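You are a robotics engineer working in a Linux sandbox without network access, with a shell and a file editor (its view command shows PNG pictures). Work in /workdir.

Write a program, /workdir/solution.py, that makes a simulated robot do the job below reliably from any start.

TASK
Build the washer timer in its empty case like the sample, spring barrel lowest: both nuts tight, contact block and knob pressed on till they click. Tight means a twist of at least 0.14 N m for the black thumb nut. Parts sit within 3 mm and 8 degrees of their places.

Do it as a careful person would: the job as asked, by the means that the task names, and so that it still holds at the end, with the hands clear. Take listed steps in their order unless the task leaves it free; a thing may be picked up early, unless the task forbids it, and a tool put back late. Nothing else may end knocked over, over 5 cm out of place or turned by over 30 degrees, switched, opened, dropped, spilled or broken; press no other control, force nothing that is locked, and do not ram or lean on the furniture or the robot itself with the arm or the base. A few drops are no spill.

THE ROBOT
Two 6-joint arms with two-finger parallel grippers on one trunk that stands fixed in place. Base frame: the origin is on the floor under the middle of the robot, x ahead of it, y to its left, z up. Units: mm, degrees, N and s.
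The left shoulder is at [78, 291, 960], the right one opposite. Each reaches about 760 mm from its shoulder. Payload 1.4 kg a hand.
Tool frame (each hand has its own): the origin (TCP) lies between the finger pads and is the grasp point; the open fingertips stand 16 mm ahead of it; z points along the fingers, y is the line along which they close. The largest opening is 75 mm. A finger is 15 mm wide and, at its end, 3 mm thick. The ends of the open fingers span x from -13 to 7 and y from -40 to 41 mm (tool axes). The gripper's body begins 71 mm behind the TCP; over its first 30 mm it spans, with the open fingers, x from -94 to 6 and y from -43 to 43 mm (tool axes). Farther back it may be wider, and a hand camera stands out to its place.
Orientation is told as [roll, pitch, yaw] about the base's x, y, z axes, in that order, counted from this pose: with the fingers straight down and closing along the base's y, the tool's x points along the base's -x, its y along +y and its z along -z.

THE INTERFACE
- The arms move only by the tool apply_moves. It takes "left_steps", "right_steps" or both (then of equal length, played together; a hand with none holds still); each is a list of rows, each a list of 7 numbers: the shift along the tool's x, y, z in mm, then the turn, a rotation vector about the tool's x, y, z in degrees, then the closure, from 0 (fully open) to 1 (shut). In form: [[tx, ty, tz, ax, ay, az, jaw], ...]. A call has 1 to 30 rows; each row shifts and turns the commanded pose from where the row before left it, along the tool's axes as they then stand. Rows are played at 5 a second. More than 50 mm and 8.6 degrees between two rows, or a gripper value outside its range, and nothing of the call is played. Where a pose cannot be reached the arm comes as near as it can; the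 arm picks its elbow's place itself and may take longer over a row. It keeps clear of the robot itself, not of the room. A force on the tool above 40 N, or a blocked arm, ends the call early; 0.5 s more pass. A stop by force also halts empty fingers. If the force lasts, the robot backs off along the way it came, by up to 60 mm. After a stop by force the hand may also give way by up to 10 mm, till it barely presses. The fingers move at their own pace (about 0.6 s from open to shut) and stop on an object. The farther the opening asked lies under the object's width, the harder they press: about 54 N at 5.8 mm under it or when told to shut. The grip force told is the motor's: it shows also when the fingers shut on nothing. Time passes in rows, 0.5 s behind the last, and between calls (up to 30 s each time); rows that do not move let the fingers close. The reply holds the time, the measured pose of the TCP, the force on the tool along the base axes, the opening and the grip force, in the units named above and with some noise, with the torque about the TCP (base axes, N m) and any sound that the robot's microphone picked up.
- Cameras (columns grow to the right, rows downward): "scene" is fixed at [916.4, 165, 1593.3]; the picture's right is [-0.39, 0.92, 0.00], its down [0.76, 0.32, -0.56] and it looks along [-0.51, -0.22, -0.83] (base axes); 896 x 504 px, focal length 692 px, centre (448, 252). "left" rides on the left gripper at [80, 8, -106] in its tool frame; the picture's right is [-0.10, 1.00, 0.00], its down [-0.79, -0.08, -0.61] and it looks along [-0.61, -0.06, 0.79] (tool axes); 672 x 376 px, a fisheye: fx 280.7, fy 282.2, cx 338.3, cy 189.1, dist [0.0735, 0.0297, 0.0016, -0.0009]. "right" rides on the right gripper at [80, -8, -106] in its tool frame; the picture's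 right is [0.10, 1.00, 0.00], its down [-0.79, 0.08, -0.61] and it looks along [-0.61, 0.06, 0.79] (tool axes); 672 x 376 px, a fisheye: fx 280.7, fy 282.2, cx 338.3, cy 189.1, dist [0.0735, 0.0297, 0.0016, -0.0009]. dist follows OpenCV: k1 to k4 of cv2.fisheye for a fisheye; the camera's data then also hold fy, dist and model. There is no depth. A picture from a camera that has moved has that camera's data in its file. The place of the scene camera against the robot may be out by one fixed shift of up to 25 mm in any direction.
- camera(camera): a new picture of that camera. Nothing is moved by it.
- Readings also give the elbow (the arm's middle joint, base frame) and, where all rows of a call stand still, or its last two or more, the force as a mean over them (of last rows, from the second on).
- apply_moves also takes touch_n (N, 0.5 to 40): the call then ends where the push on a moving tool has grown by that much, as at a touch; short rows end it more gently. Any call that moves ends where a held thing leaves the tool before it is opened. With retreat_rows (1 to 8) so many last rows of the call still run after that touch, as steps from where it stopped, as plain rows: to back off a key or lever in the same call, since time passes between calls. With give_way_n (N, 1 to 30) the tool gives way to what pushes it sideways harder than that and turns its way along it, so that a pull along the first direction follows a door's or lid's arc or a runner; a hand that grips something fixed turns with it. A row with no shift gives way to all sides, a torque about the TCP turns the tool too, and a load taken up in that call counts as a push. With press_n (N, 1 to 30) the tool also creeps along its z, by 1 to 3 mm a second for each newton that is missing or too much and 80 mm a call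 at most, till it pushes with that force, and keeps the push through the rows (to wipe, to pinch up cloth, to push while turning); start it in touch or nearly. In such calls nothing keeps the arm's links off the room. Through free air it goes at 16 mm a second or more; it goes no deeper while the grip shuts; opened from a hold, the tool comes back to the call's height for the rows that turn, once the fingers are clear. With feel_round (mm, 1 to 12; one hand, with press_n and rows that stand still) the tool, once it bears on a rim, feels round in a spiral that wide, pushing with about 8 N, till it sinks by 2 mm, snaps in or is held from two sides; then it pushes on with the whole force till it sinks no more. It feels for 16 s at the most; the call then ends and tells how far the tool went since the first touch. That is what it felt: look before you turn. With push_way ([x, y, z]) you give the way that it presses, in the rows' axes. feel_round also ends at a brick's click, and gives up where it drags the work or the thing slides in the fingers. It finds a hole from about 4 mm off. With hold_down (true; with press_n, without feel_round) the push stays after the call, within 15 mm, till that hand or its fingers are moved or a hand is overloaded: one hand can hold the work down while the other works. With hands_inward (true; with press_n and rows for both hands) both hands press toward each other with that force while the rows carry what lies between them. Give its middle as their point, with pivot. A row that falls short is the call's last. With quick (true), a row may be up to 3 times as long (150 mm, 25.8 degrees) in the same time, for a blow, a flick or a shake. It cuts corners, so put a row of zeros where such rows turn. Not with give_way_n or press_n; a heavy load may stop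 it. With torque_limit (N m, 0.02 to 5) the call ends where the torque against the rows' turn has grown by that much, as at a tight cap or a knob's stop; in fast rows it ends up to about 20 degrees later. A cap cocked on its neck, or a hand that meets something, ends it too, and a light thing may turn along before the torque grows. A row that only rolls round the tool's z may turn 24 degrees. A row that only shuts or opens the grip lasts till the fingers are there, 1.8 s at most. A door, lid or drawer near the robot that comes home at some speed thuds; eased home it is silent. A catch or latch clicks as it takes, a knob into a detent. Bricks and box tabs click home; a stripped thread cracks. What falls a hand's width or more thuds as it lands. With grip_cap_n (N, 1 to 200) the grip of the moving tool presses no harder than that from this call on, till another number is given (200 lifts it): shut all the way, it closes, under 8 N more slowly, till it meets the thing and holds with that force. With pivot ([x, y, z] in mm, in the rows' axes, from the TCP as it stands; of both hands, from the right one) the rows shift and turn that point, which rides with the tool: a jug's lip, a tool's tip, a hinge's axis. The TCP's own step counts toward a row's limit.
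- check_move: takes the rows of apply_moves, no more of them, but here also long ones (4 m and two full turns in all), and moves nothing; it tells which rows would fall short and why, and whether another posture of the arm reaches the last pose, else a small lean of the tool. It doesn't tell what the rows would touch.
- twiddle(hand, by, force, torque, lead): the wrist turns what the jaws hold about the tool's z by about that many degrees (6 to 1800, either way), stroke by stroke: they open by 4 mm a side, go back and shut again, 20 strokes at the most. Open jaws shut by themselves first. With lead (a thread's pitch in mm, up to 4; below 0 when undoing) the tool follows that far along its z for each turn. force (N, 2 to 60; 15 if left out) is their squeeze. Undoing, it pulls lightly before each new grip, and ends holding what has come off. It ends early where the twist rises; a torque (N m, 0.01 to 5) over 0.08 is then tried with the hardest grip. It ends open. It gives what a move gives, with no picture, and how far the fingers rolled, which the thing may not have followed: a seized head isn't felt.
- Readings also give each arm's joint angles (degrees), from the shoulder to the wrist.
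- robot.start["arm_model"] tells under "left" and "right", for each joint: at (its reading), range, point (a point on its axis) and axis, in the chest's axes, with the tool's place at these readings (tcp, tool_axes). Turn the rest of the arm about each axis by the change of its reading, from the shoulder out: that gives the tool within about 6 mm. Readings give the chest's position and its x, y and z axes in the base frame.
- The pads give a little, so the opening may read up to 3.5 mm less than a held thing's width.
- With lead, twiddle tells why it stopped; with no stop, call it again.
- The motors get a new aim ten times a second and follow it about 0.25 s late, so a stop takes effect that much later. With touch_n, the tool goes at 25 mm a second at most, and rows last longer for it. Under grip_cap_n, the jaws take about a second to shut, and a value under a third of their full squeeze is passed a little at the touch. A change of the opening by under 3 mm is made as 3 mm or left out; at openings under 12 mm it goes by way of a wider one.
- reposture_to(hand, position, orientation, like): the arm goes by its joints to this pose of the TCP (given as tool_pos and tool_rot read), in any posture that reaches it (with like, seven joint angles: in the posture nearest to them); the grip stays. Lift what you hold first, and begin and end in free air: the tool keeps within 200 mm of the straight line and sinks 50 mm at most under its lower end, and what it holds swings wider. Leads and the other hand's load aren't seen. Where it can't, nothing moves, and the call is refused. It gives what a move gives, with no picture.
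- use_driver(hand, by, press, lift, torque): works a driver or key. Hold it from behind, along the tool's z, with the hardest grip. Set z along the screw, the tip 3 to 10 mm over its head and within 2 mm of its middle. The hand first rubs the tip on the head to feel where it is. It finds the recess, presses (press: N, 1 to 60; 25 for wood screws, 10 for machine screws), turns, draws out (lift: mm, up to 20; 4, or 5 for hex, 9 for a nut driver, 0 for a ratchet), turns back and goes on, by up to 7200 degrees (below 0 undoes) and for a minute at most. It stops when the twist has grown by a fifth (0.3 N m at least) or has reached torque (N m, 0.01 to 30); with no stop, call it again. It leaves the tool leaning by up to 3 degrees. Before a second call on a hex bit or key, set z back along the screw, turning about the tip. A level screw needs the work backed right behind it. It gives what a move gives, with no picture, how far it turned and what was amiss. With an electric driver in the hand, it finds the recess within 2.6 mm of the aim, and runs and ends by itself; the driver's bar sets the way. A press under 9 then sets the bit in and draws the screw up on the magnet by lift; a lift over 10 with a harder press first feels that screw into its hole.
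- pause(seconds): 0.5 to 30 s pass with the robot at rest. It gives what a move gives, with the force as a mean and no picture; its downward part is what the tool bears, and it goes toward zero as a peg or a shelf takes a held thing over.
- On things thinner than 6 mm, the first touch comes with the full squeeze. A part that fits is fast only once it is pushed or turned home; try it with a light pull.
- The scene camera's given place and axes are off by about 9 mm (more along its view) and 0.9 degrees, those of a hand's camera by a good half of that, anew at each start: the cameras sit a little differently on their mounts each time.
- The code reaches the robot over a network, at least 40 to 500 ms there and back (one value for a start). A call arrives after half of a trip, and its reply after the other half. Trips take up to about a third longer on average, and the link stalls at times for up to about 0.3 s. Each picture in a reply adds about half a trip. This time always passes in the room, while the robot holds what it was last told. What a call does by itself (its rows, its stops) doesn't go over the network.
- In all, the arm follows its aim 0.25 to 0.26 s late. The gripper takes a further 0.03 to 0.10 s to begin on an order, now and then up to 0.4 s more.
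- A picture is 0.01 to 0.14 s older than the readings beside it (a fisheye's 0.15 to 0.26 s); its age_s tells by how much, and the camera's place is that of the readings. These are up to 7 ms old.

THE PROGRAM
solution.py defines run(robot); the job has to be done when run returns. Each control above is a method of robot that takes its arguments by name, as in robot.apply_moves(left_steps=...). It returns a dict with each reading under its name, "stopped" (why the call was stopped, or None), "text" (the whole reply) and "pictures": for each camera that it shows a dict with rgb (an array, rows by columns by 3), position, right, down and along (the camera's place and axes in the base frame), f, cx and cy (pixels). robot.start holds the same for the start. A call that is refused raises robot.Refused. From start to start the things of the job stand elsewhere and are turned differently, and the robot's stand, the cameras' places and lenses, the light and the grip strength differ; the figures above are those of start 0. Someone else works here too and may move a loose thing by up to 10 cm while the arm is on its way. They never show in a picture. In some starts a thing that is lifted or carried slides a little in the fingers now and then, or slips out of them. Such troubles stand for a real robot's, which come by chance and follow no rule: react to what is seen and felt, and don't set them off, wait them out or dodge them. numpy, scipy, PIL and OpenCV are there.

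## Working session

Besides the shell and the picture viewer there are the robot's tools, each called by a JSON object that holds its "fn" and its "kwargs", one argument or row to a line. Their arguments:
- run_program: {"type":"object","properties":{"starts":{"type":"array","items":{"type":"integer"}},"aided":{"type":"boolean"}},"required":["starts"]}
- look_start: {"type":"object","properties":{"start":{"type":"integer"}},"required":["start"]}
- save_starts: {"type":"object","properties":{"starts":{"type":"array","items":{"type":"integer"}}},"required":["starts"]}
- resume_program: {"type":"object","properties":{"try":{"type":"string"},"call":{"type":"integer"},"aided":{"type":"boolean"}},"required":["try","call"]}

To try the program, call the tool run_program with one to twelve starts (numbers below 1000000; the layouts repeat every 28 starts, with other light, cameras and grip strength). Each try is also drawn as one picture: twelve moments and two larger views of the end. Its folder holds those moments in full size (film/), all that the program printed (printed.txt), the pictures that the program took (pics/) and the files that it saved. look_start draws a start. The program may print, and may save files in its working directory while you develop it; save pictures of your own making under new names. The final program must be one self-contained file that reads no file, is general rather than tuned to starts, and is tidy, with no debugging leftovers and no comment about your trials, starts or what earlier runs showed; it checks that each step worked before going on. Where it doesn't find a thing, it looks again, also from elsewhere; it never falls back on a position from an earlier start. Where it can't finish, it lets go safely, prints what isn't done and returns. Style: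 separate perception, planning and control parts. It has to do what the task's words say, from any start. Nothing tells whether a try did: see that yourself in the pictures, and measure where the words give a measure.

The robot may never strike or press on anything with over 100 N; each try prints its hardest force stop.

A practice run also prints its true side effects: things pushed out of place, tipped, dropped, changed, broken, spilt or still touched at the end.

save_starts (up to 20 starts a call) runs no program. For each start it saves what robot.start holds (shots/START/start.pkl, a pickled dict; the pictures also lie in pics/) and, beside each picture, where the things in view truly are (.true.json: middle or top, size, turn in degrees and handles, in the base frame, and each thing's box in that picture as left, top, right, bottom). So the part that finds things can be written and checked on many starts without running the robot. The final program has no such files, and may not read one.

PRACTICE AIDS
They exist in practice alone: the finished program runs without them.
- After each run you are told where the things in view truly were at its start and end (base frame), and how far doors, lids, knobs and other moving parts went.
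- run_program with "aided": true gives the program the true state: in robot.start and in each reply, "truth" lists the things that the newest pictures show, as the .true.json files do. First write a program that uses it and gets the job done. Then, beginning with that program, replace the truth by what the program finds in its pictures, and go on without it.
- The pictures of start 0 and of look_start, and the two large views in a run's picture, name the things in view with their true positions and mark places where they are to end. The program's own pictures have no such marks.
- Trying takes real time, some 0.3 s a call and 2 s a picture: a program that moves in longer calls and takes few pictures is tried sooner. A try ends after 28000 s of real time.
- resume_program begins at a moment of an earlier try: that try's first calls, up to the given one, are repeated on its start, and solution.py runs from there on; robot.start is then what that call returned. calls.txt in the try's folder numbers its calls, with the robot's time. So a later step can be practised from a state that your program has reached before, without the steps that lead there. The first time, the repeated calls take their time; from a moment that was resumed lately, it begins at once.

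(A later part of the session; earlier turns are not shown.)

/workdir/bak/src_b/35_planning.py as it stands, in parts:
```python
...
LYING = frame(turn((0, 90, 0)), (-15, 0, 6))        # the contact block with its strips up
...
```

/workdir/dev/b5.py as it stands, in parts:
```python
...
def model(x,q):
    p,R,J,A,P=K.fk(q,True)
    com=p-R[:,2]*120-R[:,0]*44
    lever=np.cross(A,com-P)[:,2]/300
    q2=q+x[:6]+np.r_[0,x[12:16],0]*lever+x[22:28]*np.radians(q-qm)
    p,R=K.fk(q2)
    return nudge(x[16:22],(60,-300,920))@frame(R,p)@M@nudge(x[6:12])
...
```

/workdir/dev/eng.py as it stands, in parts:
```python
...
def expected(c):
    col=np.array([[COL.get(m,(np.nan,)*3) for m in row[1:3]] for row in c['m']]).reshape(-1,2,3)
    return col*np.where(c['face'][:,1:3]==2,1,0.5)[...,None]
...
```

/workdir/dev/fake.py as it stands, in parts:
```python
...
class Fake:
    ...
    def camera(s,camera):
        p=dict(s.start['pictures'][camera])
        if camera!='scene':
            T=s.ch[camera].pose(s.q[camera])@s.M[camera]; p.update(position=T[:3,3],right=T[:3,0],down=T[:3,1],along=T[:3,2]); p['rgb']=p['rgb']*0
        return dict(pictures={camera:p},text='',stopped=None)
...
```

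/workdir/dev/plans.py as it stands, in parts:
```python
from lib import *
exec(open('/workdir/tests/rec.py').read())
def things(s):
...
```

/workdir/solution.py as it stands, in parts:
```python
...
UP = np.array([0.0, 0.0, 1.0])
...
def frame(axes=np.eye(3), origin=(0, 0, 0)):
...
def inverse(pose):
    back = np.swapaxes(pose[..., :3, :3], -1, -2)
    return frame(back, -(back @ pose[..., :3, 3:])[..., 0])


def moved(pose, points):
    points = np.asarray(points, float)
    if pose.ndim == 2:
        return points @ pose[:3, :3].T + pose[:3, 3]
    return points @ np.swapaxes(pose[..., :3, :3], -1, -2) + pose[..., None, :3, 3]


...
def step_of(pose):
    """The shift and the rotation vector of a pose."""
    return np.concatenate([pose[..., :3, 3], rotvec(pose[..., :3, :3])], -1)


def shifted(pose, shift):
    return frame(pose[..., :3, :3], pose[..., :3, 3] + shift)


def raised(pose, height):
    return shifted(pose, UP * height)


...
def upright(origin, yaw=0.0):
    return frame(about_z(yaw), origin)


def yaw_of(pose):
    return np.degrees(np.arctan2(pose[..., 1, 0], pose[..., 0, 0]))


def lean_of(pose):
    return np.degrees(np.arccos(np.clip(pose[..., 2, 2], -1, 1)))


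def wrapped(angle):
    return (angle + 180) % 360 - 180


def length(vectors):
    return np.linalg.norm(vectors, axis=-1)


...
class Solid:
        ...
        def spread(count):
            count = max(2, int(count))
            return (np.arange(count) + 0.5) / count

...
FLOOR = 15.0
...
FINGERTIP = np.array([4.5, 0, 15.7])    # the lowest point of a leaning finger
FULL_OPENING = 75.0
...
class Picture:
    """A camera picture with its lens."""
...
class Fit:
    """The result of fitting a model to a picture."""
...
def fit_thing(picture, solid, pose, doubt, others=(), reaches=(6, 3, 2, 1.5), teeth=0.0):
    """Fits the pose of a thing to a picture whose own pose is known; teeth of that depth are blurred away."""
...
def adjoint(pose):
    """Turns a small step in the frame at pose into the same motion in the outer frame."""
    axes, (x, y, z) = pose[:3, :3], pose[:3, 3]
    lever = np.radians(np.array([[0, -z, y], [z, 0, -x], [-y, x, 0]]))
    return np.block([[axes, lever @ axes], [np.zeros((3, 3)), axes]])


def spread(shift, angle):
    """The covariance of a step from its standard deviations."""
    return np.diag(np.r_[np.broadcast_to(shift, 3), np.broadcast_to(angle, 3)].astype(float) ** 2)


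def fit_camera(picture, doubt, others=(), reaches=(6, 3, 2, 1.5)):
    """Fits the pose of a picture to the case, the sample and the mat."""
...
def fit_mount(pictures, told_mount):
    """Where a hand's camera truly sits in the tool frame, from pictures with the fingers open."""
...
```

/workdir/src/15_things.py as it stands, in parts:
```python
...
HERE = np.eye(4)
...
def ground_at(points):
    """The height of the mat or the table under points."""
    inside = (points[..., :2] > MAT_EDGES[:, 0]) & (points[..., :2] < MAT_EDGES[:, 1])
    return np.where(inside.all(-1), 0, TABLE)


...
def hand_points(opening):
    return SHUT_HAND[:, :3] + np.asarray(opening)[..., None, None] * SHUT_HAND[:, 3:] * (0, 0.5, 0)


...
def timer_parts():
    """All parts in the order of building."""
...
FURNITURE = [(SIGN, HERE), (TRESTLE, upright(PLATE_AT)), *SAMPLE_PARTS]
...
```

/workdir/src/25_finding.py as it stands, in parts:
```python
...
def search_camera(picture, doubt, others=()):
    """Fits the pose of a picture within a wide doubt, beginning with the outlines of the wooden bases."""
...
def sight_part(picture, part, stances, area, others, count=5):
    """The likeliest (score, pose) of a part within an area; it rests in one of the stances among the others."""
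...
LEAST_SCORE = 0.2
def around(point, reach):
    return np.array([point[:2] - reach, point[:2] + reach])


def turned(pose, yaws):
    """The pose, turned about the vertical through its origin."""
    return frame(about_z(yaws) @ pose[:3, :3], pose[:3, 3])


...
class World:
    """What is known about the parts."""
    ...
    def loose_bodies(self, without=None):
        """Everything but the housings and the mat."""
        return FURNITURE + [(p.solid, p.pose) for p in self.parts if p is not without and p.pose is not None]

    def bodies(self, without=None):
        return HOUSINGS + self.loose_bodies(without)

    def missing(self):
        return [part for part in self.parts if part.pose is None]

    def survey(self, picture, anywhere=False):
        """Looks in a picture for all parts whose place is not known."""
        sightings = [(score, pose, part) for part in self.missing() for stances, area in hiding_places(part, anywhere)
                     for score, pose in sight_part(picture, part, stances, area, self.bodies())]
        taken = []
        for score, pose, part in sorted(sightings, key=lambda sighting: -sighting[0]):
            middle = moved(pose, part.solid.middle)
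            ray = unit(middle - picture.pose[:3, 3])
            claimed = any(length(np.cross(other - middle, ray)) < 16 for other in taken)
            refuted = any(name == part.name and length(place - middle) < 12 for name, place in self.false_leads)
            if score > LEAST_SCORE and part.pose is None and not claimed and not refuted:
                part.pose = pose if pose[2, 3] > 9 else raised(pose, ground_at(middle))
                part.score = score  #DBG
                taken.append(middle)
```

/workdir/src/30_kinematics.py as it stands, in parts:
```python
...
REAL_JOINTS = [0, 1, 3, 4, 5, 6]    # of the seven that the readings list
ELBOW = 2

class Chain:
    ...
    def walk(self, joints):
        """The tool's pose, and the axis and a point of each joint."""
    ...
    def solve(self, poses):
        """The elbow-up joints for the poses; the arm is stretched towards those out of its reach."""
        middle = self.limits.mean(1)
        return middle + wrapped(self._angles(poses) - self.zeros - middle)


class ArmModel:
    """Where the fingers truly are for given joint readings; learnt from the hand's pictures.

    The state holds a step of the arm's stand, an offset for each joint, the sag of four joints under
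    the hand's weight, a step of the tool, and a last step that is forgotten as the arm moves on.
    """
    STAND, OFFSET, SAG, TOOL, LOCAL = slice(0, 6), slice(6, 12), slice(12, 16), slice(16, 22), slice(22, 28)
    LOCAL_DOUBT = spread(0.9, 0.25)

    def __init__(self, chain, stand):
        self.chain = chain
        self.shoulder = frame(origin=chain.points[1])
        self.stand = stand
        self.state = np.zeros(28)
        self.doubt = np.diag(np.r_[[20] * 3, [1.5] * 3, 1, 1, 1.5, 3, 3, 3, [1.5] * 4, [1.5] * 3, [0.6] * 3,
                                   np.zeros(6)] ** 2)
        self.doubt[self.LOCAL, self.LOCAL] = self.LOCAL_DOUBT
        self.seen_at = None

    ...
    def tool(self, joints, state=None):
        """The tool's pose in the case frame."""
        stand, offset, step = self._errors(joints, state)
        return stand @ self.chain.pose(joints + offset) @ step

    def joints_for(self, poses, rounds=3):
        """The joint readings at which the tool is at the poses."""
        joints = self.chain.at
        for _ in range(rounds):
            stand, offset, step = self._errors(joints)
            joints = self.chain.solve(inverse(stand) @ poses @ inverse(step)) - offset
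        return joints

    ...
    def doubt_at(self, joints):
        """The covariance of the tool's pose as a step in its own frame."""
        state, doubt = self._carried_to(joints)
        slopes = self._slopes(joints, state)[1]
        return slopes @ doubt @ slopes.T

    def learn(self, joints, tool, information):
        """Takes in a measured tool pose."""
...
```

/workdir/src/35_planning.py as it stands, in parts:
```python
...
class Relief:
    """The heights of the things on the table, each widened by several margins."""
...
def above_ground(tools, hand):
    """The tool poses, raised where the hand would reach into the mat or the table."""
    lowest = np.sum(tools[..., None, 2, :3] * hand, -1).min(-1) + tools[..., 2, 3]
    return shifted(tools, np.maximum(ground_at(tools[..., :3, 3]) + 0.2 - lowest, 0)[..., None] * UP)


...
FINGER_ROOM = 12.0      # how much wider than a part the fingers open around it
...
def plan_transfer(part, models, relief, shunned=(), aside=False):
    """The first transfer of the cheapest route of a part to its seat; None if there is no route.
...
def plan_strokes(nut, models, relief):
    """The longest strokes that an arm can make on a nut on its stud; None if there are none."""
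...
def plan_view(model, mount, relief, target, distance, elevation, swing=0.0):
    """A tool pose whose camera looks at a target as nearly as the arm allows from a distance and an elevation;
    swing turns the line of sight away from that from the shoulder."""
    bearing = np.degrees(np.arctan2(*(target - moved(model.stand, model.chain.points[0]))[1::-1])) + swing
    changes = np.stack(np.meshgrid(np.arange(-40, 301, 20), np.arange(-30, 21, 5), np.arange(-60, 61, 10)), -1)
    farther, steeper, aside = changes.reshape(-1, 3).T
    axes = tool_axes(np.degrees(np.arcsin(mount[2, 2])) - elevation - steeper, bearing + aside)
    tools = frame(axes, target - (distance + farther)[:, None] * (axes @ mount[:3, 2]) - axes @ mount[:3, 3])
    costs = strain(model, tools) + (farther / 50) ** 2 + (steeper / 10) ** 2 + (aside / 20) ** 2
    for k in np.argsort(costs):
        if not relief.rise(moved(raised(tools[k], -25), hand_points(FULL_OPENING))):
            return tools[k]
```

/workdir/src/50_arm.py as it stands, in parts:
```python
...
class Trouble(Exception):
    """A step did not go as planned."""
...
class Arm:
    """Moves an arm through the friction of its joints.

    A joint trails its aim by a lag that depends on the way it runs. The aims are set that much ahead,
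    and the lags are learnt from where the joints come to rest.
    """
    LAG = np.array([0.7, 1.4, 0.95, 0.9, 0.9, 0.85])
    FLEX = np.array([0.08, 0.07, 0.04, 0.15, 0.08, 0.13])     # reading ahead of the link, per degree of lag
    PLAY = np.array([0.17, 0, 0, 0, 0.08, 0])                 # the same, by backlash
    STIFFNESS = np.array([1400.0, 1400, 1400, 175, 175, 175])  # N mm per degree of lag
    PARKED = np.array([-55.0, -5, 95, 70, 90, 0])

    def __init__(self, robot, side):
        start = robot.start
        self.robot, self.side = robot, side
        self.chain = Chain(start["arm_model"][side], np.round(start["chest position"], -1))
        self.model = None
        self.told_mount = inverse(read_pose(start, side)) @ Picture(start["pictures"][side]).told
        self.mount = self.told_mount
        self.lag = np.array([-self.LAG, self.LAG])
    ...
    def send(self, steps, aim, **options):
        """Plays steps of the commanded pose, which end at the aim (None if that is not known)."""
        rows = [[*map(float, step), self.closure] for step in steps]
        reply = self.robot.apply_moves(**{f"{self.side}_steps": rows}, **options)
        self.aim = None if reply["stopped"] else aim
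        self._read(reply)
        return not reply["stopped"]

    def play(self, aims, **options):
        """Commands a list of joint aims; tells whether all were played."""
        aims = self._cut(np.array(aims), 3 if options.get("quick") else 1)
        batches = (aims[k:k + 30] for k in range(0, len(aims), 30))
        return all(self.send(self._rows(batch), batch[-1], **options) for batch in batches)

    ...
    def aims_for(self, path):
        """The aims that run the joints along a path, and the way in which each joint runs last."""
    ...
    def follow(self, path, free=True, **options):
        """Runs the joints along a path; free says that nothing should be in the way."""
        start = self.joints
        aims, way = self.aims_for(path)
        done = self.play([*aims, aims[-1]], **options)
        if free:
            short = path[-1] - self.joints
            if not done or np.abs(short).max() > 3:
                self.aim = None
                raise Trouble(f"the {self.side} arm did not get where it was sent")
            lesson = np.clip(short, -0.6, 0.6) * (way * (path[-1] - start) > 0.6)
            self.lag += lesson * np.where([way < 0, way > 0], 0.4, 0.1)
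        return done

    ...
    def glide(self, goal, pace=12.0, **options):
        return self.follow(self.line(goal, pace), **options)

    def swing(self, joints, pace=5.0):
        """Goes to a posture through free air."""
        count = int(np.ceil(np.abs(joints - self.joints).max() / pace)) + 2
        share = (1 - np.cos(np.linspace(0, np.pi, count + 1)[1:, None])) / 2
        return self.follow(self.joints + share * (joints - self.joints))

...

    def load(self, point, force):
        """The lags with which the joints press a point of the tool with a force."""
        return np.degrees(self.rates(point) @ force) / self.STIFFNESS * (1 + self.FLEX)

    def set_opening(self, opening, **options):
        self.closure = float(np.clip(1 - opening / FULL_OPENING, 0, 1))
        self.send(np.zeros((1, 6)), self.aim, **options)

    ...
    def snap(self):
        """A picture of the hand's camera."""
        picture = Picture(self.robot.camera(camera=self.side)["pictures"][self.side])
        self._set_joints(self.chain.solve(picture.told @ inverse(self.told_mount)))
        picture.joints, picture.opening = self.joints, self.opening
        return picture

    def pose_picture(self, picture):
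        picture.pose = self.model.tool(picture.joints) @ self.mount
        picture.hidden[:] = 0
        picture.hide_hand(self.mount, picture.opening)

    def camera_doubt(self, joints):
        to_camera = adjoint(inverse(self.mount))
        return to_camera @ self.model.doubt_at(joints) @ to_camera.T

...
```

```bash
cd /workdir; python3 - <<'EOF'
p='src/50_arm.py'; s=open(p).read()
i=s.index("    def swing(self"); j=s.index("    def load(self")
s=s[:i]+'''    def swing(self, joints, rise=None):
        """Goes to a posture through free air; rise tells for tool poses how much higher they have to be."""
        count = int(np.ceil(np.abs(joints - self.joints).max() / 5.5)) + 2
        share = (1 - np.cos(np.linspace(0, np.pi, count + 1)[1:, None])) / 2
        path = self.joints + share * (joints - self.joints)
        if rise is not None:
            apart = np.abs(np.arange(count) - np.arange(count)[:, None])
            for _ in range(2):
                tools = self.model.tool(path)
                lever = length((tools[:, :3, 3] - self.model.shoulder_at)[:, :2])
                path[:, SHOULDER] -= np.degrees((rise(tools) - 15 * np.maximum(apart - 1, 0)).max(1) / lever)
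        self.follow(np.vstack([path, joints]))

    def rates(self, point):
        """How a point of the tool moves per degree of each joint, one row a joint."""
        poses = self.model.tool(self.joints + np.vstack([np.zeros(6), 0.01 * np.eye(6)]))
        places = moved(poses, [point])[:, 0]
        return (places[1:] - places[0]) / 0.01

    def dip(self, point, target, depth, may_roll=False):
        """Brings a point of the tool to a target close by and then straight down.

        The base joint is too coarse for this, so the wrist makes the sideways step.
        """
        rates, miss = self.rates(point), target - moved(self.tool, point)
        axes = self.chain.walk(self.joints)[1] @ self.model.stand[:3, :3].T
        across = axes[SHOULDER]
        used = [1, 2, 3]
        if may_roll and abs(rates[5] @ across) > max(0.35, abs(miss @ across) / 5):
            used.append(5)
        elif abs(miss @ across) > 0.5:
            used.append(4)
        steps = np.zeros((2, 6))
        steps[:, used] = [(*miss, 0), (0, 0, -1, 0)] @ np.linalg.pinv(np.c_[rates, axes @ across][used])
        over, down = steps[0], steps[1] * (1, 1, 1, 1, 0, 0)
        path = [over * (share, share, share, share, 1, 1) for share in (0.3, 0.7)]
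        path += [over + down * step for step in np.linspace(0, depth, 2 + int(depth / 2.5))]
        self.follow(self.joints + path, free=False)

'''+s[j:]
s=s.replace('''        start = self.joints
        aims, way = self.aims_for(path)''','''        start, path = self.joints, np.clip(path, *(self.chain.limits + (2.5, -2.5)).T)
        aims, way = self.aims_for(path)''')
s=s.replace('''    def set_opening(self, opening, **options):
        self.closure = float(np.clip(1 - opening / FULL_OPENING, 0, 1))
        self.send(''','''    def choose_opening(self, opening):
        """Sets the opening that the fingers take during the next move."""
        self.closure = float(np.clip(1 - opening / FULL_OPENING, 0, 1))

    def set_opening(self, opening, **options):
        self.choose_opening(opening)
        self.send(''')
s=s.replace("    PARKED = np.array([-55.0, -5, 95, 70, 90, 0])\n","")
open(p,'w').write(s+"\n")
p='src/30_kinematics.py'; s=open(p).read()
s=s.replace("ELBOW = 2","SHOULDER, ELBOW = 1, 2")
s=s.replace("        self.stand = stand\n","        self.stand, self.shoulder_at = stand, moved(stand, chain.points[0])\n")
open(p,'w').write(s+"\n")
p='src/35_planning.py'; s=open(p).read()
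s=s.replace("moved(model.stand, model.chain.points[0])","model.shoulder_at")
open(p,'w').write(s)
EOF
cat > src/60_hand.py <<'EOF'
# ======================================================================================
# Control: what a hand can do with the parts
# ======================================================================================

class Lost(Trouble):
    """A part is not where it was thought to be."""


class Moved(Trouble):
    """A part was found somewhere else."""


def squared(held, solid):
    """How a part lies in the hand once the pads have shut on it."""
    across = held[:3, np.abs(held[1, :3]).argmax()]
    axes = Rotation.align_vectors((0, np.sign(across[1]), 0), across)[0].as_matrix()
    held = frame(axes, FINGERTIP - axes @ FINGERTIP) @ held
    return shifted(held, (0, -moved(held, solid.middle)[1], 0))


class Hand:
    """An arm that looks at the parts, takes them and builds them in."""
    PARKED = np.array([-55.0, -5, 95, 70, 90, 0])
    PECKS = np.array([(0, 0), (0, 0), (1.3, 0), (-1.3, 0), (0, 0), (0, 1.3), (0, -1.3), (2.4, 0), (-2.4, 0), (0, 0),
                      (1.6, 1.6), (-1.6, -1.6), (1.6, -1.6), (-1.6, 1.6)])

    def __init__(self, robot, side, world):
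        self.arm, self.world = Arm(robot, side), world
        self.calibrated = False
        self.part = None
        self.held = None        # the part in the tool frame
        self.width = 0.0        # of the part, between the fingers

    # -- getting about

    def outline(self):
        """Points over the hand and what it holds, in the tool frame."""
        points = hand_points(max(self.arm.opening, FULL_OPENING * (1 - self.arm.closure)))
        return points if self.part is None else np.vstack([points, moved(self.held, self.part.solid.points[::3])])

    def rise_needed(self):
        """A function that tells for tool poses how much higher the hand has to be to move sideways."""
        relief, points = Relief(self.world.bodies(self.part)), self.outline()
        return lambda tools: relief.rise(moved(tools, points))

    def rise(self, least=0.0):
        height = max(self.rise_needed()(self.arm.tool), least)
        if height > 3:
            self.arm.glide(raised(self.arm.tool, height), pace=20)

    def travel(self, goal, least=0.0):
        """Goes to a clear place over a goal, at least so much higher."""
        self.rise()
        rise = self.rise_needed()
        self.arm.swing(self.arm.model.joints_for(raised(goal, max(rise(goal), least))), rise)

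    def park(self):
        """Gets out of the other arm's way."""
        if np.abs(self.arm.joints - self.PARKED).max() > 5:
            if self.arm.model is None:
                self.arm.swing(self.PARKED)
            else:
                self.rise()
                self.arm.swing(self.PARKED, self.rise_needed())

    # -- looking

    def locate(self, picture, wide=False):
        """Learns where the hand is from a picture that shows the case; returns the fit if it does."""
        arm, others = self.arm, self.world.loose_bodies()
        arm.pose_picture(picture)
        doubt = arm.camera_doubt(picture.joints)
        fit = Fit(picture.pose) if wide else fit_camera(picture, doubt, others, (8, 5, 3, 2, 1.5))
        if wide or fit.count > 200 and fit.support < 0.4:
            fit = search_camera(picture, doubt * (1 if wide else 4), others)
        step = step_of(inverse(picture.pose) @ fit.pose)
        surprise = step @ np.linalg.solve(doubt + np.linalg.inv(fit.information + 1e-6 * np.eye(6)), step)
        before = arm.miss(HERE)  #DBG
        if fit.support < 0.4 or fit.count < 80 or surprise > 60:
            note(f"     cam rejected {fit.support:.2f}/{fit.count} s{surprise:.0f}")  #DBG
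            return None
        arm.learn(picture, fit)
        note(f"     cam {fit.support:.2f}/{fit.count} s{surprise:.0f}", before - arm.miss(HERE))  #DBG
        return fit

    def look(self):
        """Takes a picture and learns from it where the hand is."""
        picture = self.arm.snap()
        if self.part is not None:
            self.part.pose = self.arm.tool @ self.held
        self.locate(picture)
        return picture

    def go_to_view(self, target, distance, elevation, swing=0.0):
        view = plan_view(self.arm.model, self.arm.mount, Relief(self.world.bodies()), target, distance, elevation, swing)
        self.travel(view)

    def calibrate(self):
        """Learns the errors of the arm and of its camera's mount from three views of the case."""
        arm, pictures, fits = self.arm, [], []
        arm.choose_opening(FULL_OPENING)
        for view in ((300, 50, 0), (260, 44, -35), (230, 36, 35)):
            self.go_to_view(np.array([0, -20, FLOOR]), *view)
            pictures.append(arm.snap())
            fits.append(self.locate(pictures[-1], wide=True))
        mount = fit_mount(pictures, arm.told_mount)
        note("mount", step_of(inverse(arm.told_mount) @ mount.pose), mount.support)  #DBG
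        if not any(fits) or mount.support < 0.25:
            raise Trouble(f"the {arm.side} camera does not show the case and the fingers")
        arm.mount, arm.model = mount.pose, ArmModel(arm.chain, arm.model.stand)
        for picture, fit in zip(pictures, fits):
            if fit is not None:
                arm.learn(picture, fit)
        self.calibrated = True

    def sight(self, picture, part, expected):
        """The pose of a part that should lie about where it is expected."""
        others, middle = self.world.bodies(part), moved(expected, part.solid.middle)
        close, all_round = ([0], [0]) if part.round else (np.r_[-12:13:3], np.r_[0:360:6])
        for yaws, reach in ((close, 20), (all_round, 120)):
            score, pose = sight_part(picture, part, turned(expected, yaws), around(middle, reach), others)[0]
            note(f"   sight {score:.2f}", pose[:3, 3] - expected[:3, 3])  #DBG
            if score > 1.4 * LEAST_SCORE:
                step = step_of(inverse(expected) @ pose)
                if length(step[:3]) < 12 and length(step[3:]) < 10:
                    return pose
                part.pose = self.world.settled(part, pose)
                raise Moved(f"the {part.name} lies elsewhere")
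        self.world.false_leads.append((part.name, middle))
        raise Lost(f"the {part.name} is not where it was seen")

    def measure(self, picture, part, pose, doubt, reaches=(5, 3, 2, 1.5)):
        """A better pose of a part, and its doubt."""
        fit = fit_thing(picture, part.solid, pose, doubt, self.world.bodies(part), reaches, part.teeth)
        note(f"   fit {fit.support:.2f}/{fit.count}", step_of(inverse(pose) @ fit.pose))  #DBG
        if fit.support < 0.1:
            return pose, doubt
        return fit.pose, np.linalg.inv(np.linalg.inv(doubt) + fit.information / 3)

    def look_again(self, part, pose, doubt):
        """Measures a part once more after a short move."""
        picture = self.arm.snap()
        seen = inverse(self.arm.tool) @ pose
        self.locate(picture)
        return self.measure(picture, part, self.arm.tool @ seen, doubt + spread(0.5, (0.1, 0.1, 0.1 * (not part.round))))

    def look_at_held(self):
        """Learns where the hand is and how the part lies in it."""
        self.check_hold()
        picture, part = self.look(), self.part
        to_part = adjoint(inverse(self.held)) @ adjoint(frame(origin=FINGERTIP))
        fits = [fit_thing(picture, part.solid, self.arm.tool @ self.held, to_part @ doubt @ to_part.T,
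                          self.world.bodies(part), reaches, part.teeth)
                for doubt, reaches in ((spread((0.5, 0.3, 0.3), (0.3, 0.5, 0.3)), (3, 2, 1.5)),
                                       (spread((4, 0.3, 4), (0.3, 4, 0.3)), (12, 8, 5, 3, 2, 1.5)))]
        for fit in fits: note(f"   held {fit.support:.2f}/{fit.count}", step_of(inverse(self.arm.tool @ self.held) @ fit.pose))  #DBG
        fit = fits[bool(fits[1].support > 1.25 * fits[0].support + 0.05)]
        if fit.support > 0.1:
            self.held = inverse(self.arm.tool) @ fit.pose

    # -- taking and putting down

    def check_hold(self):
        if not -5.5 < self.arm.opening - self.width < 3:
            raise Lost(f"the {self.part.name} is not between the fingers")

    def take(self, part, transfer):
        arm, start = self.arm, transfer.start
        opening = transfer.width + FINGER_ROOM
        grip = inverse(start) @ above_ground(start @ transfer.grip, hand_points(opening))
        arm.choose_opening(opening)
        self.travel(start @ grip, least=50)
        picture = self.look()
        pose = self.sight(picture, part, start)
        ground = ground_at(moved(pose, part.corners))
        askew = pose[2, 3] < 9 and ground.min() < ground.max()
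        sink = np.sqrt(arm.tool[2, :3] @ arm.model.doubt_at(arm.joints)[:3, :3] @ arm.tool[2, :3])
        to_part = np.kron(np.eye(2), pose[:3, :3].T)
        lean = 7 if askew else 0.5
        doubt = to_part @ spread((4, 4, sink + 1.5 * askew), (lean, lean, 0.01 if part.round else 3)) @ to_part.T
        pose, doubt = self.measure(picture, part, pose, doubt, (6, 4, 3, 2, 1.5))
        for _ in range(4):
            top = moved(pose, part.corners)[:, 2].max()
            hover = np.clip(top + 3 - moved(pose @ grip, FINGERTIP)[2], 9, 22)
            arm.glide(raised(pose @ grip, hover), pace=15)
            pose, doubt = self.look_again(part, pose, doubt)
            arm.dip(FINGERTIP, moved(pose @ grip, FINGERTIP) + 4 * UP, 6 if part.ledge else 4)
            pose, doubt = self.look_again(part, pose, doubt)
            ahead, aside, down = arm.miss(pose @ grip) @ upright((0, 0, 0), yaw_of(arm.tool))[:3, :3]
            note(f"  at grip: ahead {ahead:.1f} aside {aside:.1f} down {down:.1f}")  #DBG
            if abs(ahead) < 2.5 and abs(aside) < 4 and -1.8 < down < 2.5:
                break
            arm.glide(raised(arm.tool, hover + 8), pace=15)
        else:
            raise Trouble(f"the fingers do not get round the {part.name}")
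        self.held = squared(inverse(arm.tool) @ pose, part.solid)
        self.part, self.width = part, transfer.width
        arm.set_opening(0, grip_cap_n=200)
        note("  shut", arm.opening, arm.reply[arm.side + "_grasp_force"])  #DBG
        self.check_hold()
        self.rise(least=25)

    def let_go(self, pose):
        """Opens the fingers, leaves the part at a pose, and rises."""
        self.arm.set_opening(self.width + 9)
        self.part.pose, self.part = pose, None
        self.rise(least=45)

    def height_over(self, pose):
        return (self.arm.tool @ self.held)[2, 3] - pose[2, 3]

    def lower_to(self, pose):
        """Brings the held part down until it rests at a pose."""
        goal = above_ground(pose @ inverse(self.held), hand_points(self.width))
        if self.height_over(pose) > 14:
            self.arm.glide(raised(goal, 8), free=False)
        self.arm.glide(raised(goal, -2), pace=5, free=False)
        self.check_hold()
        note("  lowered", step_of(inverse(pose) @ self.arm.tool @ self.held))  #DBG

    def put_down(self, pose):
        self.travel(pose @ inverse(self.held), least=35)
        self.look_at_held()
        self.lower_to(pose)
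        self.let_go(self.world.settled(self.part, self.arm.tool @ self.held))

    # -- building in

    def thread_on(self, seat):
        """Gets the held part onto its pin, stud or shaft, or into its pocket, by light dips."""
        arm, part = self.arm, self.part
        self.travel(raised(seat, part.entry) @ inverse(self.held), least=25)
        self.look_at_held()
        for offset in self.PECKS:
            arm.glide(raised(seat, part.entry + 4.5) @ inverse(self.held), pace=9)
            self.look_at_held()
            note("  hover", step_of(inverse(raised(seat, part.entry)) @ arm.tool @ self.held))  #DBG
            arm.dip(self.held[:3, 3], moved(seat, (*offset, part.entry + 1)), 8, may_roll=part.round)
            self.check_hold()
            note("  peck", step_of(inverse(raised(seat, part.entry)) @ arm.tool @ self.held))  #DBG
            if self.height_over(seat) < part.entry - 2.5:
                return
            arm.glide(raised(arm.tool, 14), pace=9)
        raise Trouble(f"the {part.name} does not go on")

    def press(self, seat):
        """Pushes the held part down harder and harder until it clicks."""
        arm, point = self.arm, self.held[:3, 3]
        per_newton, rest = arm.load(point, -UP), arm.aim
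        for force in np.arange(4.0, 33, 4):
            done = arm.play(rest + np.outer([force - 2, force, force], per_newton))
            note(f"  press {force}", step_of(inverse(seat) @ arm.tool @ self.held), arm.reply[arm.side + "_force"], *extra(arm.reply))  #DBG
            clicked = "click" in arm.reply["text"].lower()
            if clicked or not done:
                break
        if done:
            arm.play(rest + np.outer(np.linspace(force, 0, 6)[1:], per_newton))
        note(f"  eased", step_of(inverse(seat) @ arm.tool @ self.held), arm.reply[arm.side + "_force"], *extra(arm.reply))  #DBG
        return clicked

    def build_in(self, seat):
        part = self.part
        self.thread_on(seat)
        if part.fastening == "click":
            if not self.press(seat):
                raise Trouble(f"the {part.name} does not click")
        elif not part.fastening:
            self.lower_to(seat)
        self.let_go(raised(seat, 4.6 * (part.fastening == "thread")))

    def height_of(self, part):
        """How far a part is seen to stand over its seat; None if it is not seen there."""
        picture, others = self.look(), self.world.bodies(part)
        fit = fit_thing(picture, part.solid, part.pose, spread((0.4, 0.4, 3), (1, 1, 0.3)), others, (8, 5, 3, 2, 1.5), part.teeth)
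        score, pose = sight_part(picture, part, fit.pose[None], around(moved(fit.pose, part.solid.middle), 4), others, 1)[0]
        note(f"  check {fit.support:.2f}/{fit.count} score {score:.2f}", step_of(inverse(part.seat) @ fit.pose))  #DBG
        return fit.pose[2, 3] - part.seat[2, 3] if fit.support > 0.1 else None

    def screw_down(self, nut, strokes):
        arm, width = self.arm, nut.widths[0]
        axis = inverse(strokes.grip)[:3, 3]

        def tools(headings, height=0.0):
            return raised(turned(nut.seat, headings) @ strokes.grip, height)

        def arc(first, last, height):
            headings = np.linspace(first, last, int(abs(last - first) / 14) + 2)
            return arm.model.joints_for(tools(headings, height))

        arm.choose_opening(width + FINGER_ROOM)
        self.travel(tools(strokes.last))
        for heading in (strokes.last, (strokes.first + strokes.last) / 2):
            arm.swing(arm.model.joints_for(tools(heading, 25)))
            self.look()
        span = strokes.first - strokes.last
        arm.follow(arc(strokes.first - span / 2, strokes.first, 18))
        self.look()
        for count in range(int(8.5 * 360 / span)):
            arm.dip(axis, nut.seat[:3, 3] + 6 * UP, 6, may_roll=True)
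            m0 = moved(arm.tool, axis) - nut.seat[:3, 3]  #DBG
            arm.set_opening(0, grip_cap_n=30)
            w = arm.opening  #DBG
            arm.follow(arc(strokes.first, strokes.last, 0)[1:], free=False, quick=True)
            note(f"  stroke {count} {span * (count + 1) / 360:.1f}", m0, w, moved(arm.tool, axis) - nut.seat[:3, 3], "lag", None if arm.aim is None else arm.aim - arm.read_joints, "M", arm.reply[arm.side + "_wrist_torque"], *extra(arm.reply))  #DBG
            arm.set_opening(width + FINGER_ROOM)
            arm.follow(np.vstack([arc(strokes.last, strokes.last, 9)[:1], arc(strokes.last, strokes.first, 18)]), quick=True)
        self.rise(least=30)


EOF
cat > src/70_job.py <<'EOF'
# ======================================================================================
# The job
# ======================================================================================

class Job:
    """Decides what is done next, and by which hand."""

    def __init__(self, robot):
        self.robot, self.world = robot, World()
        self.hands = {side: Hand(robot, side, self.world) for side in ("left", "right")}
        self.scene_pose = None

    def models(self):
        return {side: hand.arm.model for side, hand in self.hands.items()}

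    def park(self, but=None):
        for hand in self.hands.values():
            if hand is not but:
                hand.park()

    def ready(self, side):
        """The hand of that side, calibrated, with the other one out of its way."""
        hand = self.hands[side]
        self.park(but=hand)
        if not hand.calibrated:
            hand.calibrate()
        return hand

    def scene_picture(self):
        self.park()
        picture = Picture(self.robot.camera(camera="scene")["pictures"]["scene"])
        picture.pose = self.scene_pose
        return picture

    def find_case(self):
        picture = self.scene_picture()
        stand = find_case(picture)
        picture.pose = stand @ picture.told
        to_camera = adjoint(inverse(picture.pose))
        fit = search_camera(picture, to_camera @ spread((4, 4, 20), (1, 1, 1.5)) @ to_camera.T, FURNITURE)
        if fit.support < 0.5:
            raise Trouble("the case is not to be seen")
        picture.pose = self.scene_pose = fit.pose
        for hand in self.hands.values():
            hand.arm.model = ArmModel(hand.arm.chain, stand)
        self.world.survey(picture)
        note("survey", *(f"{p.name[:5]}" + ("?" if p.pose is None else f"{p.pose[:2, 3].round()}{p.score:.2f}") for p in self.world.parts))  #DBG

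    def search(self, part):
        """Looks for a part with the scene camera and then with the hands."""
        self.world.resurvey(self.scene_picture())
        for target in ((-60, 150, 0), (-60, -100, 0), (-60, 330, 0), (0, 0, FLOOR), (40, 150, 0)):
            if part.pose is None:
                side = min(self.hands, key=lambda s: length(self.models()[s].shoulder_at - target))
                hand = self.ready(side)
                hand.go_to_view(np.array(target), 260, 62)
                self.world.survey(hand.look(), anywhere=True)
        if part.pose is None:
            self.world.false_leads.clear()
            raise Lost(f"the {part.name} is nowhere to be seen")

    def plan(self, part, shunned, aside=False):
        while True:
            transfer = plan_transfer(part, self.models(), Relief(self.world.bodies(part), part), shunned, aside)
            sides = list(self.hands) if transfer is None else [transfer.side]
            fresh = [side for side in sides if not self.hands[side].calibrated]
            if not fresh:
                return transfer
            self.ready(fresh[0])

    def recover(self, hand, part, transfer):
        """Frees a hand after a step went wrong."""
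        if hand.part is not None:
            try:
                hand.check_hold()
                hand.put_down(transfer.start)
            except Lost:
                hand.let_go(None)
        hand.rise(least=20)

    def bring(self, part):
        """Brings a part to its seat."""
        shunned = []
        for _ in range(10):
            if part.pose is None:
                self.search(part)
            transfer = self.plan(part, shunned)
            if transfer is None:
                raise Trouble(f"no hand can take the {part.name}")
            hand = self.ready(transfer.side)
            note(f"== {part.name} {transfer.side} {transfer.cost:.0f}", transfer.start[:3, 3], desc(transfer.start @ transfer.grip), transfer.end[:3, 3], desc(transfer.end @ transfer.grip))  #DBG
            try:
                hand.take(part, transfer)
                if not transfer.final:
                    hand.put_down(transfer.end)
                    continue
                hand.build_in(transfer.end)
                hand.height_of(part)
                return
            except Moved as trouble:
                print(trouble)
            except Trouble as trouble:
                print(trouble)
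                if isinstance(trouble, Lost):
                    part.pose = None
                shunned.append(transfer)
                self.recover(hand, part, transfer)
        raise Trouble(f"the {part.name} could not be built in")

    def tighten(self, nut):
        strokes = plan_strokes(nut, self.models(), Relief(self.world.bodies(nut), nut))
        hand = self.ready(strokes.side)
        note("strokes", strokes.side, desc(strokes.grip), strokes.first, strokes.last)  #DBG
        hand.screw_down(nut, strokes)
        nut.pose = nut.seat
        hand.height_of(nut)

    def build(self):
        if self.scene_pose is None:
            self.find_case()
        for part in self.world.parts:
            if part.done: continue
            if ONLY and not any(name in part.name for name in ONLY): continue  #DBG
            checkpoint(self, part.name)  #DBG
            self.bring(part)
            if part.fastening == "thread":
                self.tighten(part)
            part.done = True


def run(robot):
    job = Job(robot)
    try:
        job.build()
    except Trouble as trouble:
        print("not done:", trouble)
    job.park()
EOF
cat >> src/25_finding.py <<'EOF'
EOF
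python3 - <<'EOF'
p='/workdir/src/25_finding.py'; s=open(p).read()
s=s.replace("part.pose = pose if pose[2, 3] > 9 else raised(pose, ground_at(middle))","part.pose = self.settled(part, pose)")
s=s.replace('''    def survey(self, picture''','''    @staticmethod
    def settled(part, pose):
        """The pose in which a part that is left at about this pose comes to rest."""
        stance = LYING if part.kind == "block" and lean_of(pose) > 45 else HERE
        pose = pose @ inverse(stance)
        ground = ground_at(pose[:3, 3]) if pose[2, 3] < 7 else pose[2, 3]
        return upright((*pose[:2, 3], ground), yaw_of(pose)) @ stance

    def resurvey(self, picture):
        """Looks for all loose parts afresh; those that the picture does not show keep their places."""
        before = {part: part.pose for part in self.parts if not part.done}
        for part in before:
            part.pose = None
        self.survey(picture)
        for part in self.missing():
            part.pose = before[part]
        self.survey(picture, anywhere=True)

    def survey(self, picture''')
open(p,'w').write(s)
EOF
cat > tests/dbg.py <<'EOF'


# ---- dev only
import pickle, time, os, traceback
np.set_printoptions(suppress=True,precision=1,linewidth=220,formatter={'float':lambda x:f'{x:.1f}'})
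class Rec:
    def __init__(s,robot,start=None):
        s.robot=robot; s.start=start or robot.start; s.Refused=robot.Refused; s.log=[]; s.t=0; s.n=0; s.pics=0
    def __getattr__(s,name):
        f=getattr(s.robot,name)
        def call(**kw):
            r=f(**kw); s.n+=1; s.pics+=name=='camera'
            s.log.append((name,kw,{k:v for k,v in r.items() if k!='pictures'},{c:{k:(v if k!='rgb' else cv2.imencode('.png',v)[1]) for k,v in p.items()} for c,p in (r.get('pictures') or {}).items()}))
            s.t=r.get('time_s',s.t)
            e=extra(r) if name!='camera' else []
            if e: note('  !!',*e)
            return r
        return call
    def save(s): pickle.dump(dict(start=s.start,log=s.log,shots=SHOTS),open('log.pkl','wb'))
def extra(r):
    return [l for l in r['text'].split('\n') if l and not l.startswith(('left_','right_','time','chest','right joints','left joints','truth','stops so far'))]
def desc(T): return f'{np.degrees(np.arcsin(-T[2,0])):.0f}/{wrapped(np.degrees(np.arctan2(T[1,1],T[0,1]))-90):.0f}'
REC=None; SHOTS={}
def note(*a): print(f'{REC.n}|{REC.t:.0f}' if REC else '',*a,flush=True)
def dump_state(obj,path):
    class P(pickle.Pickler):
        def persistent_id(s,o):
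            if o is REC: return ('robot',)
            if isinstance(o,type) and globals().get(o.__name__) is o: return ('cls',o.__name__)
    with open(path,'wb') as f: P(f).dump(obj)
def load_state(path):
    class U(pickle.Unpickler):
        def persistent_load(s,k): return REC if k[0]=='robot' else globals()[k[1]]
    return U(open(path,'rb')).load()
def checkpoint(job,name):
    dump_state((job,REC.n),f'state_{REC.n}.pkl'); note('checkpoint',name)
_locate=Hand.locate
def _loc(self,picture,wide=False):
    f=_locate(self,picture,wide)
    SHOTS[REC.n]=dict(pose=picture.pose,mount=self.arm.mount,opening=picture.opening,parts=[p.pose for p in self.world.parts],held=self.held if self.part else None,index=self.world.parts.index(self.part) if self.part else None,at=len(REC.log)-1)
    return f
Hand.locate=_loc
_run=run
def run(robot):
    global REC
    REC=Rec(robot)
    try:
        if RESUME:
            job,REC.n=load_state(RESUME); fresh=timer_parts()
            for p,q in zip(job.world.parts,fresh): q.pose,q.done=p.pose,p.done
            job.world.parts=fresh
            global Job
            keep=Job; Job=lambda r: job
        _run(REC)
    except Exception: traceback.print_exc(file=__import__('sys').stdout)
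    finally: note('END pics',REC.pics); REC.save()
EOF
cat > build.sh <<'EOF'
#!/bin/bash
# ./build.sh final | ./build.sh dev ["ONLY list"] [resume state path]
cd /workdir
if [ "$1" = final ]; then cat src/[0-9]*.py | grep -v '#DBG$' > solution.py
else cat src/[0-9]*.py tests/dbg.py > solution.py; echo "ONLY=[$2]; RESUME='$3'" >> solution.py; fi
python3 -c "import ast;ast.parse(open('solution.py').read())"; wc -l solution.py
EOF
sed -i "s#^_src=.*#_src=''.join(open(f).read() for f in sorted(glob.glob('/workdir/src/[0-9]*.py')))+'\\\\ndef note(*a): print(*a)\\\\n'#" dev/lib.py; head -5 dev/lib.py
sed -i "s#exec(open('/workdir/tests/rec.py').read())#exec(open('/workdir/tests/rec.py').read()); np.set_printoptions(precision=2)#" dev/plans.py
./build.sh dev "'block','knob'"
```

```text
"""dev: load the source parts as one namespace"""
import glob,sys,pickle,json,os,time
_src=''.join(open(f).read() for f in sorted(glob.glob('/workdir/src/[0-9]*.py')))+'\ndef note(*a): print(*a)\n'
open('/tmp/_all.py','w').write(_src)
exec(compile(_src,'/tmp/_all.py','exec'))
1961 solution.py
```

{"fn": "run_program", "kwargs": {
  "starts": [19]
}}

```text
start 19: the program ran to its end; ended at 571 s after 304 calls; force stops 0; side effects: none; picture: runs/017_start19/film.png
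truly, at the start (base frame, mm): spring barrel middle [433.0, 24.0, 746.0], turned 154.0 degrees; white gear middle [494.0, 260.0, 742.0], turned 108.0 degrees; yellow gear middle [496.0, 88.0, 745.0], turned -165.0 degrees; blue gear middle [510.0, 21.0, 745.0], turned -139.0 degrees; brass gear middle [551.0, 195.0, 743.0], turned -16.0 degrees; switch cam middle [449.0, -188.0, 742.0], turned 60.0 degrees; timer top plate middle [386.0, -285.0, 750.0], turned -90.0 degrees; contact block middle [370.0, -146.0, 744.0], turned 5.0 degrees; black thumb nut middle [369.0, -65.0, 744.0], turned -3.0 degrees; black thumb nut middle [333.0, 39.0, 744.0], turned -31.0 degrees; timer knob middle [371.0, 261.0, 744.0], turned 34.0 degrees; soldering gun plug middle [618.0, 525.0, 773.0], turned -99.0 degrees; block battery middle [658.0, -140.0, 744.0], turned 100.0 degrees; block battery middle [659.0, -80.0, 744.0], turned 80.0 degrees
truly, at the end (base frame, mm): spring barrel middle [433.0, 24.0, 746.0], turned 154.0 degrees; white gear middle [494.0, 260.0, 742.0], turned 108.0 degrees; yellow gear middle [496.0, 88.0, 745.0], turned -165.0 degrees; blue gear middle [510.0, 21.0, 745.0], turned -139.0 degrees; brass gear middle [551.0, 195.0, 743.0], turned -16.0 degrees; switch cam middle [449.0, -188.0, 742.0], turned 60.0 degrees; timer top plate middle [386.0, -285.0, 750.0], turned -90.0 degrees; contact block middle [354.0, -170.0, 753.0], turned 30.0 degrees; black thumb nut middle [369.0, -65.0, 744.0], turned -3.0 degrees; black thumb nut middle [333.0, 39.0, 744.0], turned -31.0 degrees; timer knob middle [371.0, 261.0, 744.0], turned 34.0 degrees
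2|498   peck [2.3 -1.1 -2.7 -0.4 -0.4 0.2]
263|499   !! heard: snap
263|499   press 4.0 [3.6 -1.1 -1.5 -0.7 -0.9 0.4] [-2.1, -1.0, 7.1] heard: snap
264|501   press 8.0 [3.7 -1.8 -1.8 -0.8 -1.0 0.3] [-2.9, 0.8, 10.1]
265|502   press 12.0 [4.2 -2.8 -1.8 -0.8 -1.0 0.2] [-0.3, -1.3, 16.0]
266|503   press 16.0 [3.7 -3.0 -2.4 -0.8 -0.9 -0.0] [-2.3, 1.9, 19.6]
267|504   press 20.0 [2.4 -2.8 -3.9 -0.5 -0.5 -0.0] [0.7, -1.4, 22.3]
268|506   press 24.0 [1.4 -2.6 -5.5 -0.5 -0.3 -0.2] [-0.3, 0.0, 26.1]
269|507   !! stopped in row 3 (left hand): the arm was blocked; the commanded pose is now the measured one
269|507   press 28.0 [2.4 0.3 -3.9 -0.0 -0.2 0.0] [-0.8, 0.2, 5.9] stopped in row 3 (left hand): the arm was blocked; the commanded pose is now the measured one
269|507   eased [2.4 0.3 -3.9 -0.0 -0.2 0.0] [-0.8, 0.2, 5.9] stopped in row 3 (left hand): the arm was blocked; the commanded pose is now the measured one
the contact block does not click
271|510   !! heard: pop
273|514      cam 0.76/895 s6 [-1.7 -1.6 0.6]
273|514    held 0.75/107 [-0.3 -0.0 -0.3 -0.0 -0.0 -0.0]
273|514    held 0.86/116 [3.9 -0.2 -1.5 0.1 -3.1 0.0]
275|518   lowered [1.4 2.7 -1.5 0.2 0.0 0.1]
280|535 == contact block right 11 [-136.2 -81.6 0.0] 5/-60 [-35.0 22.0 15.0] 5/0
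282|540      cam 0.76/937 s1 [-0.5 0.8 0.1]
282|540    sight 0.36 [-2.0 2.0 0.0]
282|540    fit 0.76/151 [0.7 -0.2 -0.1 0.0 -0.0 0.3]
284|542      cam 0.80/758 s0 [-0.1 -0.1 -0.0]
284|542    fit 0.59/141 [-0.2 0.2 -0.2 -0.1 -0.0 -0.2]
286|544      cam 0.80/685 s24 [-0.1 0.8 0.2]
286|544    fit 0.45/141 [0.4 -0.3 0.1 -0.0 -0.0 0.1]
286|544   at grip: ahead 0.1 aside -0.8 down 5.4
289|548      cam 0.81/748 s17 [0.3 -0.4 0.3]
289|548    fit 0.50/141 [-0.6 -0.1 -0.4 -0.0 -0.1 -0.0]
291|550      cam 0.79/680 s4 [-0.1 0.2 -0.2]
291|550    fit 0.43/136 [0.3 -0.2 0.2 -0.0 -0.0 -0.1]
291|550   at grip: ahead -0.9 aside -1.9 down 5.2
294|554      cam 0.80/762 s8 [0.1 -0.5 0.1]
294|554    fit 0.68/141 [-0.3 0.1 -0.7 -0.0 -0.1 0.1]
296|556      cam 0.78/672 s9 [-0.0 0.5 -0.1]
296|556    fit 0.53/133 [0.7 -0.3 0.5 0.0 0.0 -0.1]
296|556   at grip: ahead -1.4 aside -2.7 down 4.4
299|560      cam 0.81/766 s3 [-0.1 -0.3 0.1]
299|560    fit 0.61/142 [-0.0 0.4 -0.8 -0.0 -0.0 0.0]
301|562      cam 0.79/679 s1 [-0.0 0.1 -0.2]
301|562    fit 0.45/127 [0.4 -0.1 0.1 -0.0 -0.0 0.0]
301|562   at grip: ahead -0.6 aside -3.1 down 3.5
the fingers do not get round the contact block
not done: the contact block could not be built in
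304|571 END pics 81
```

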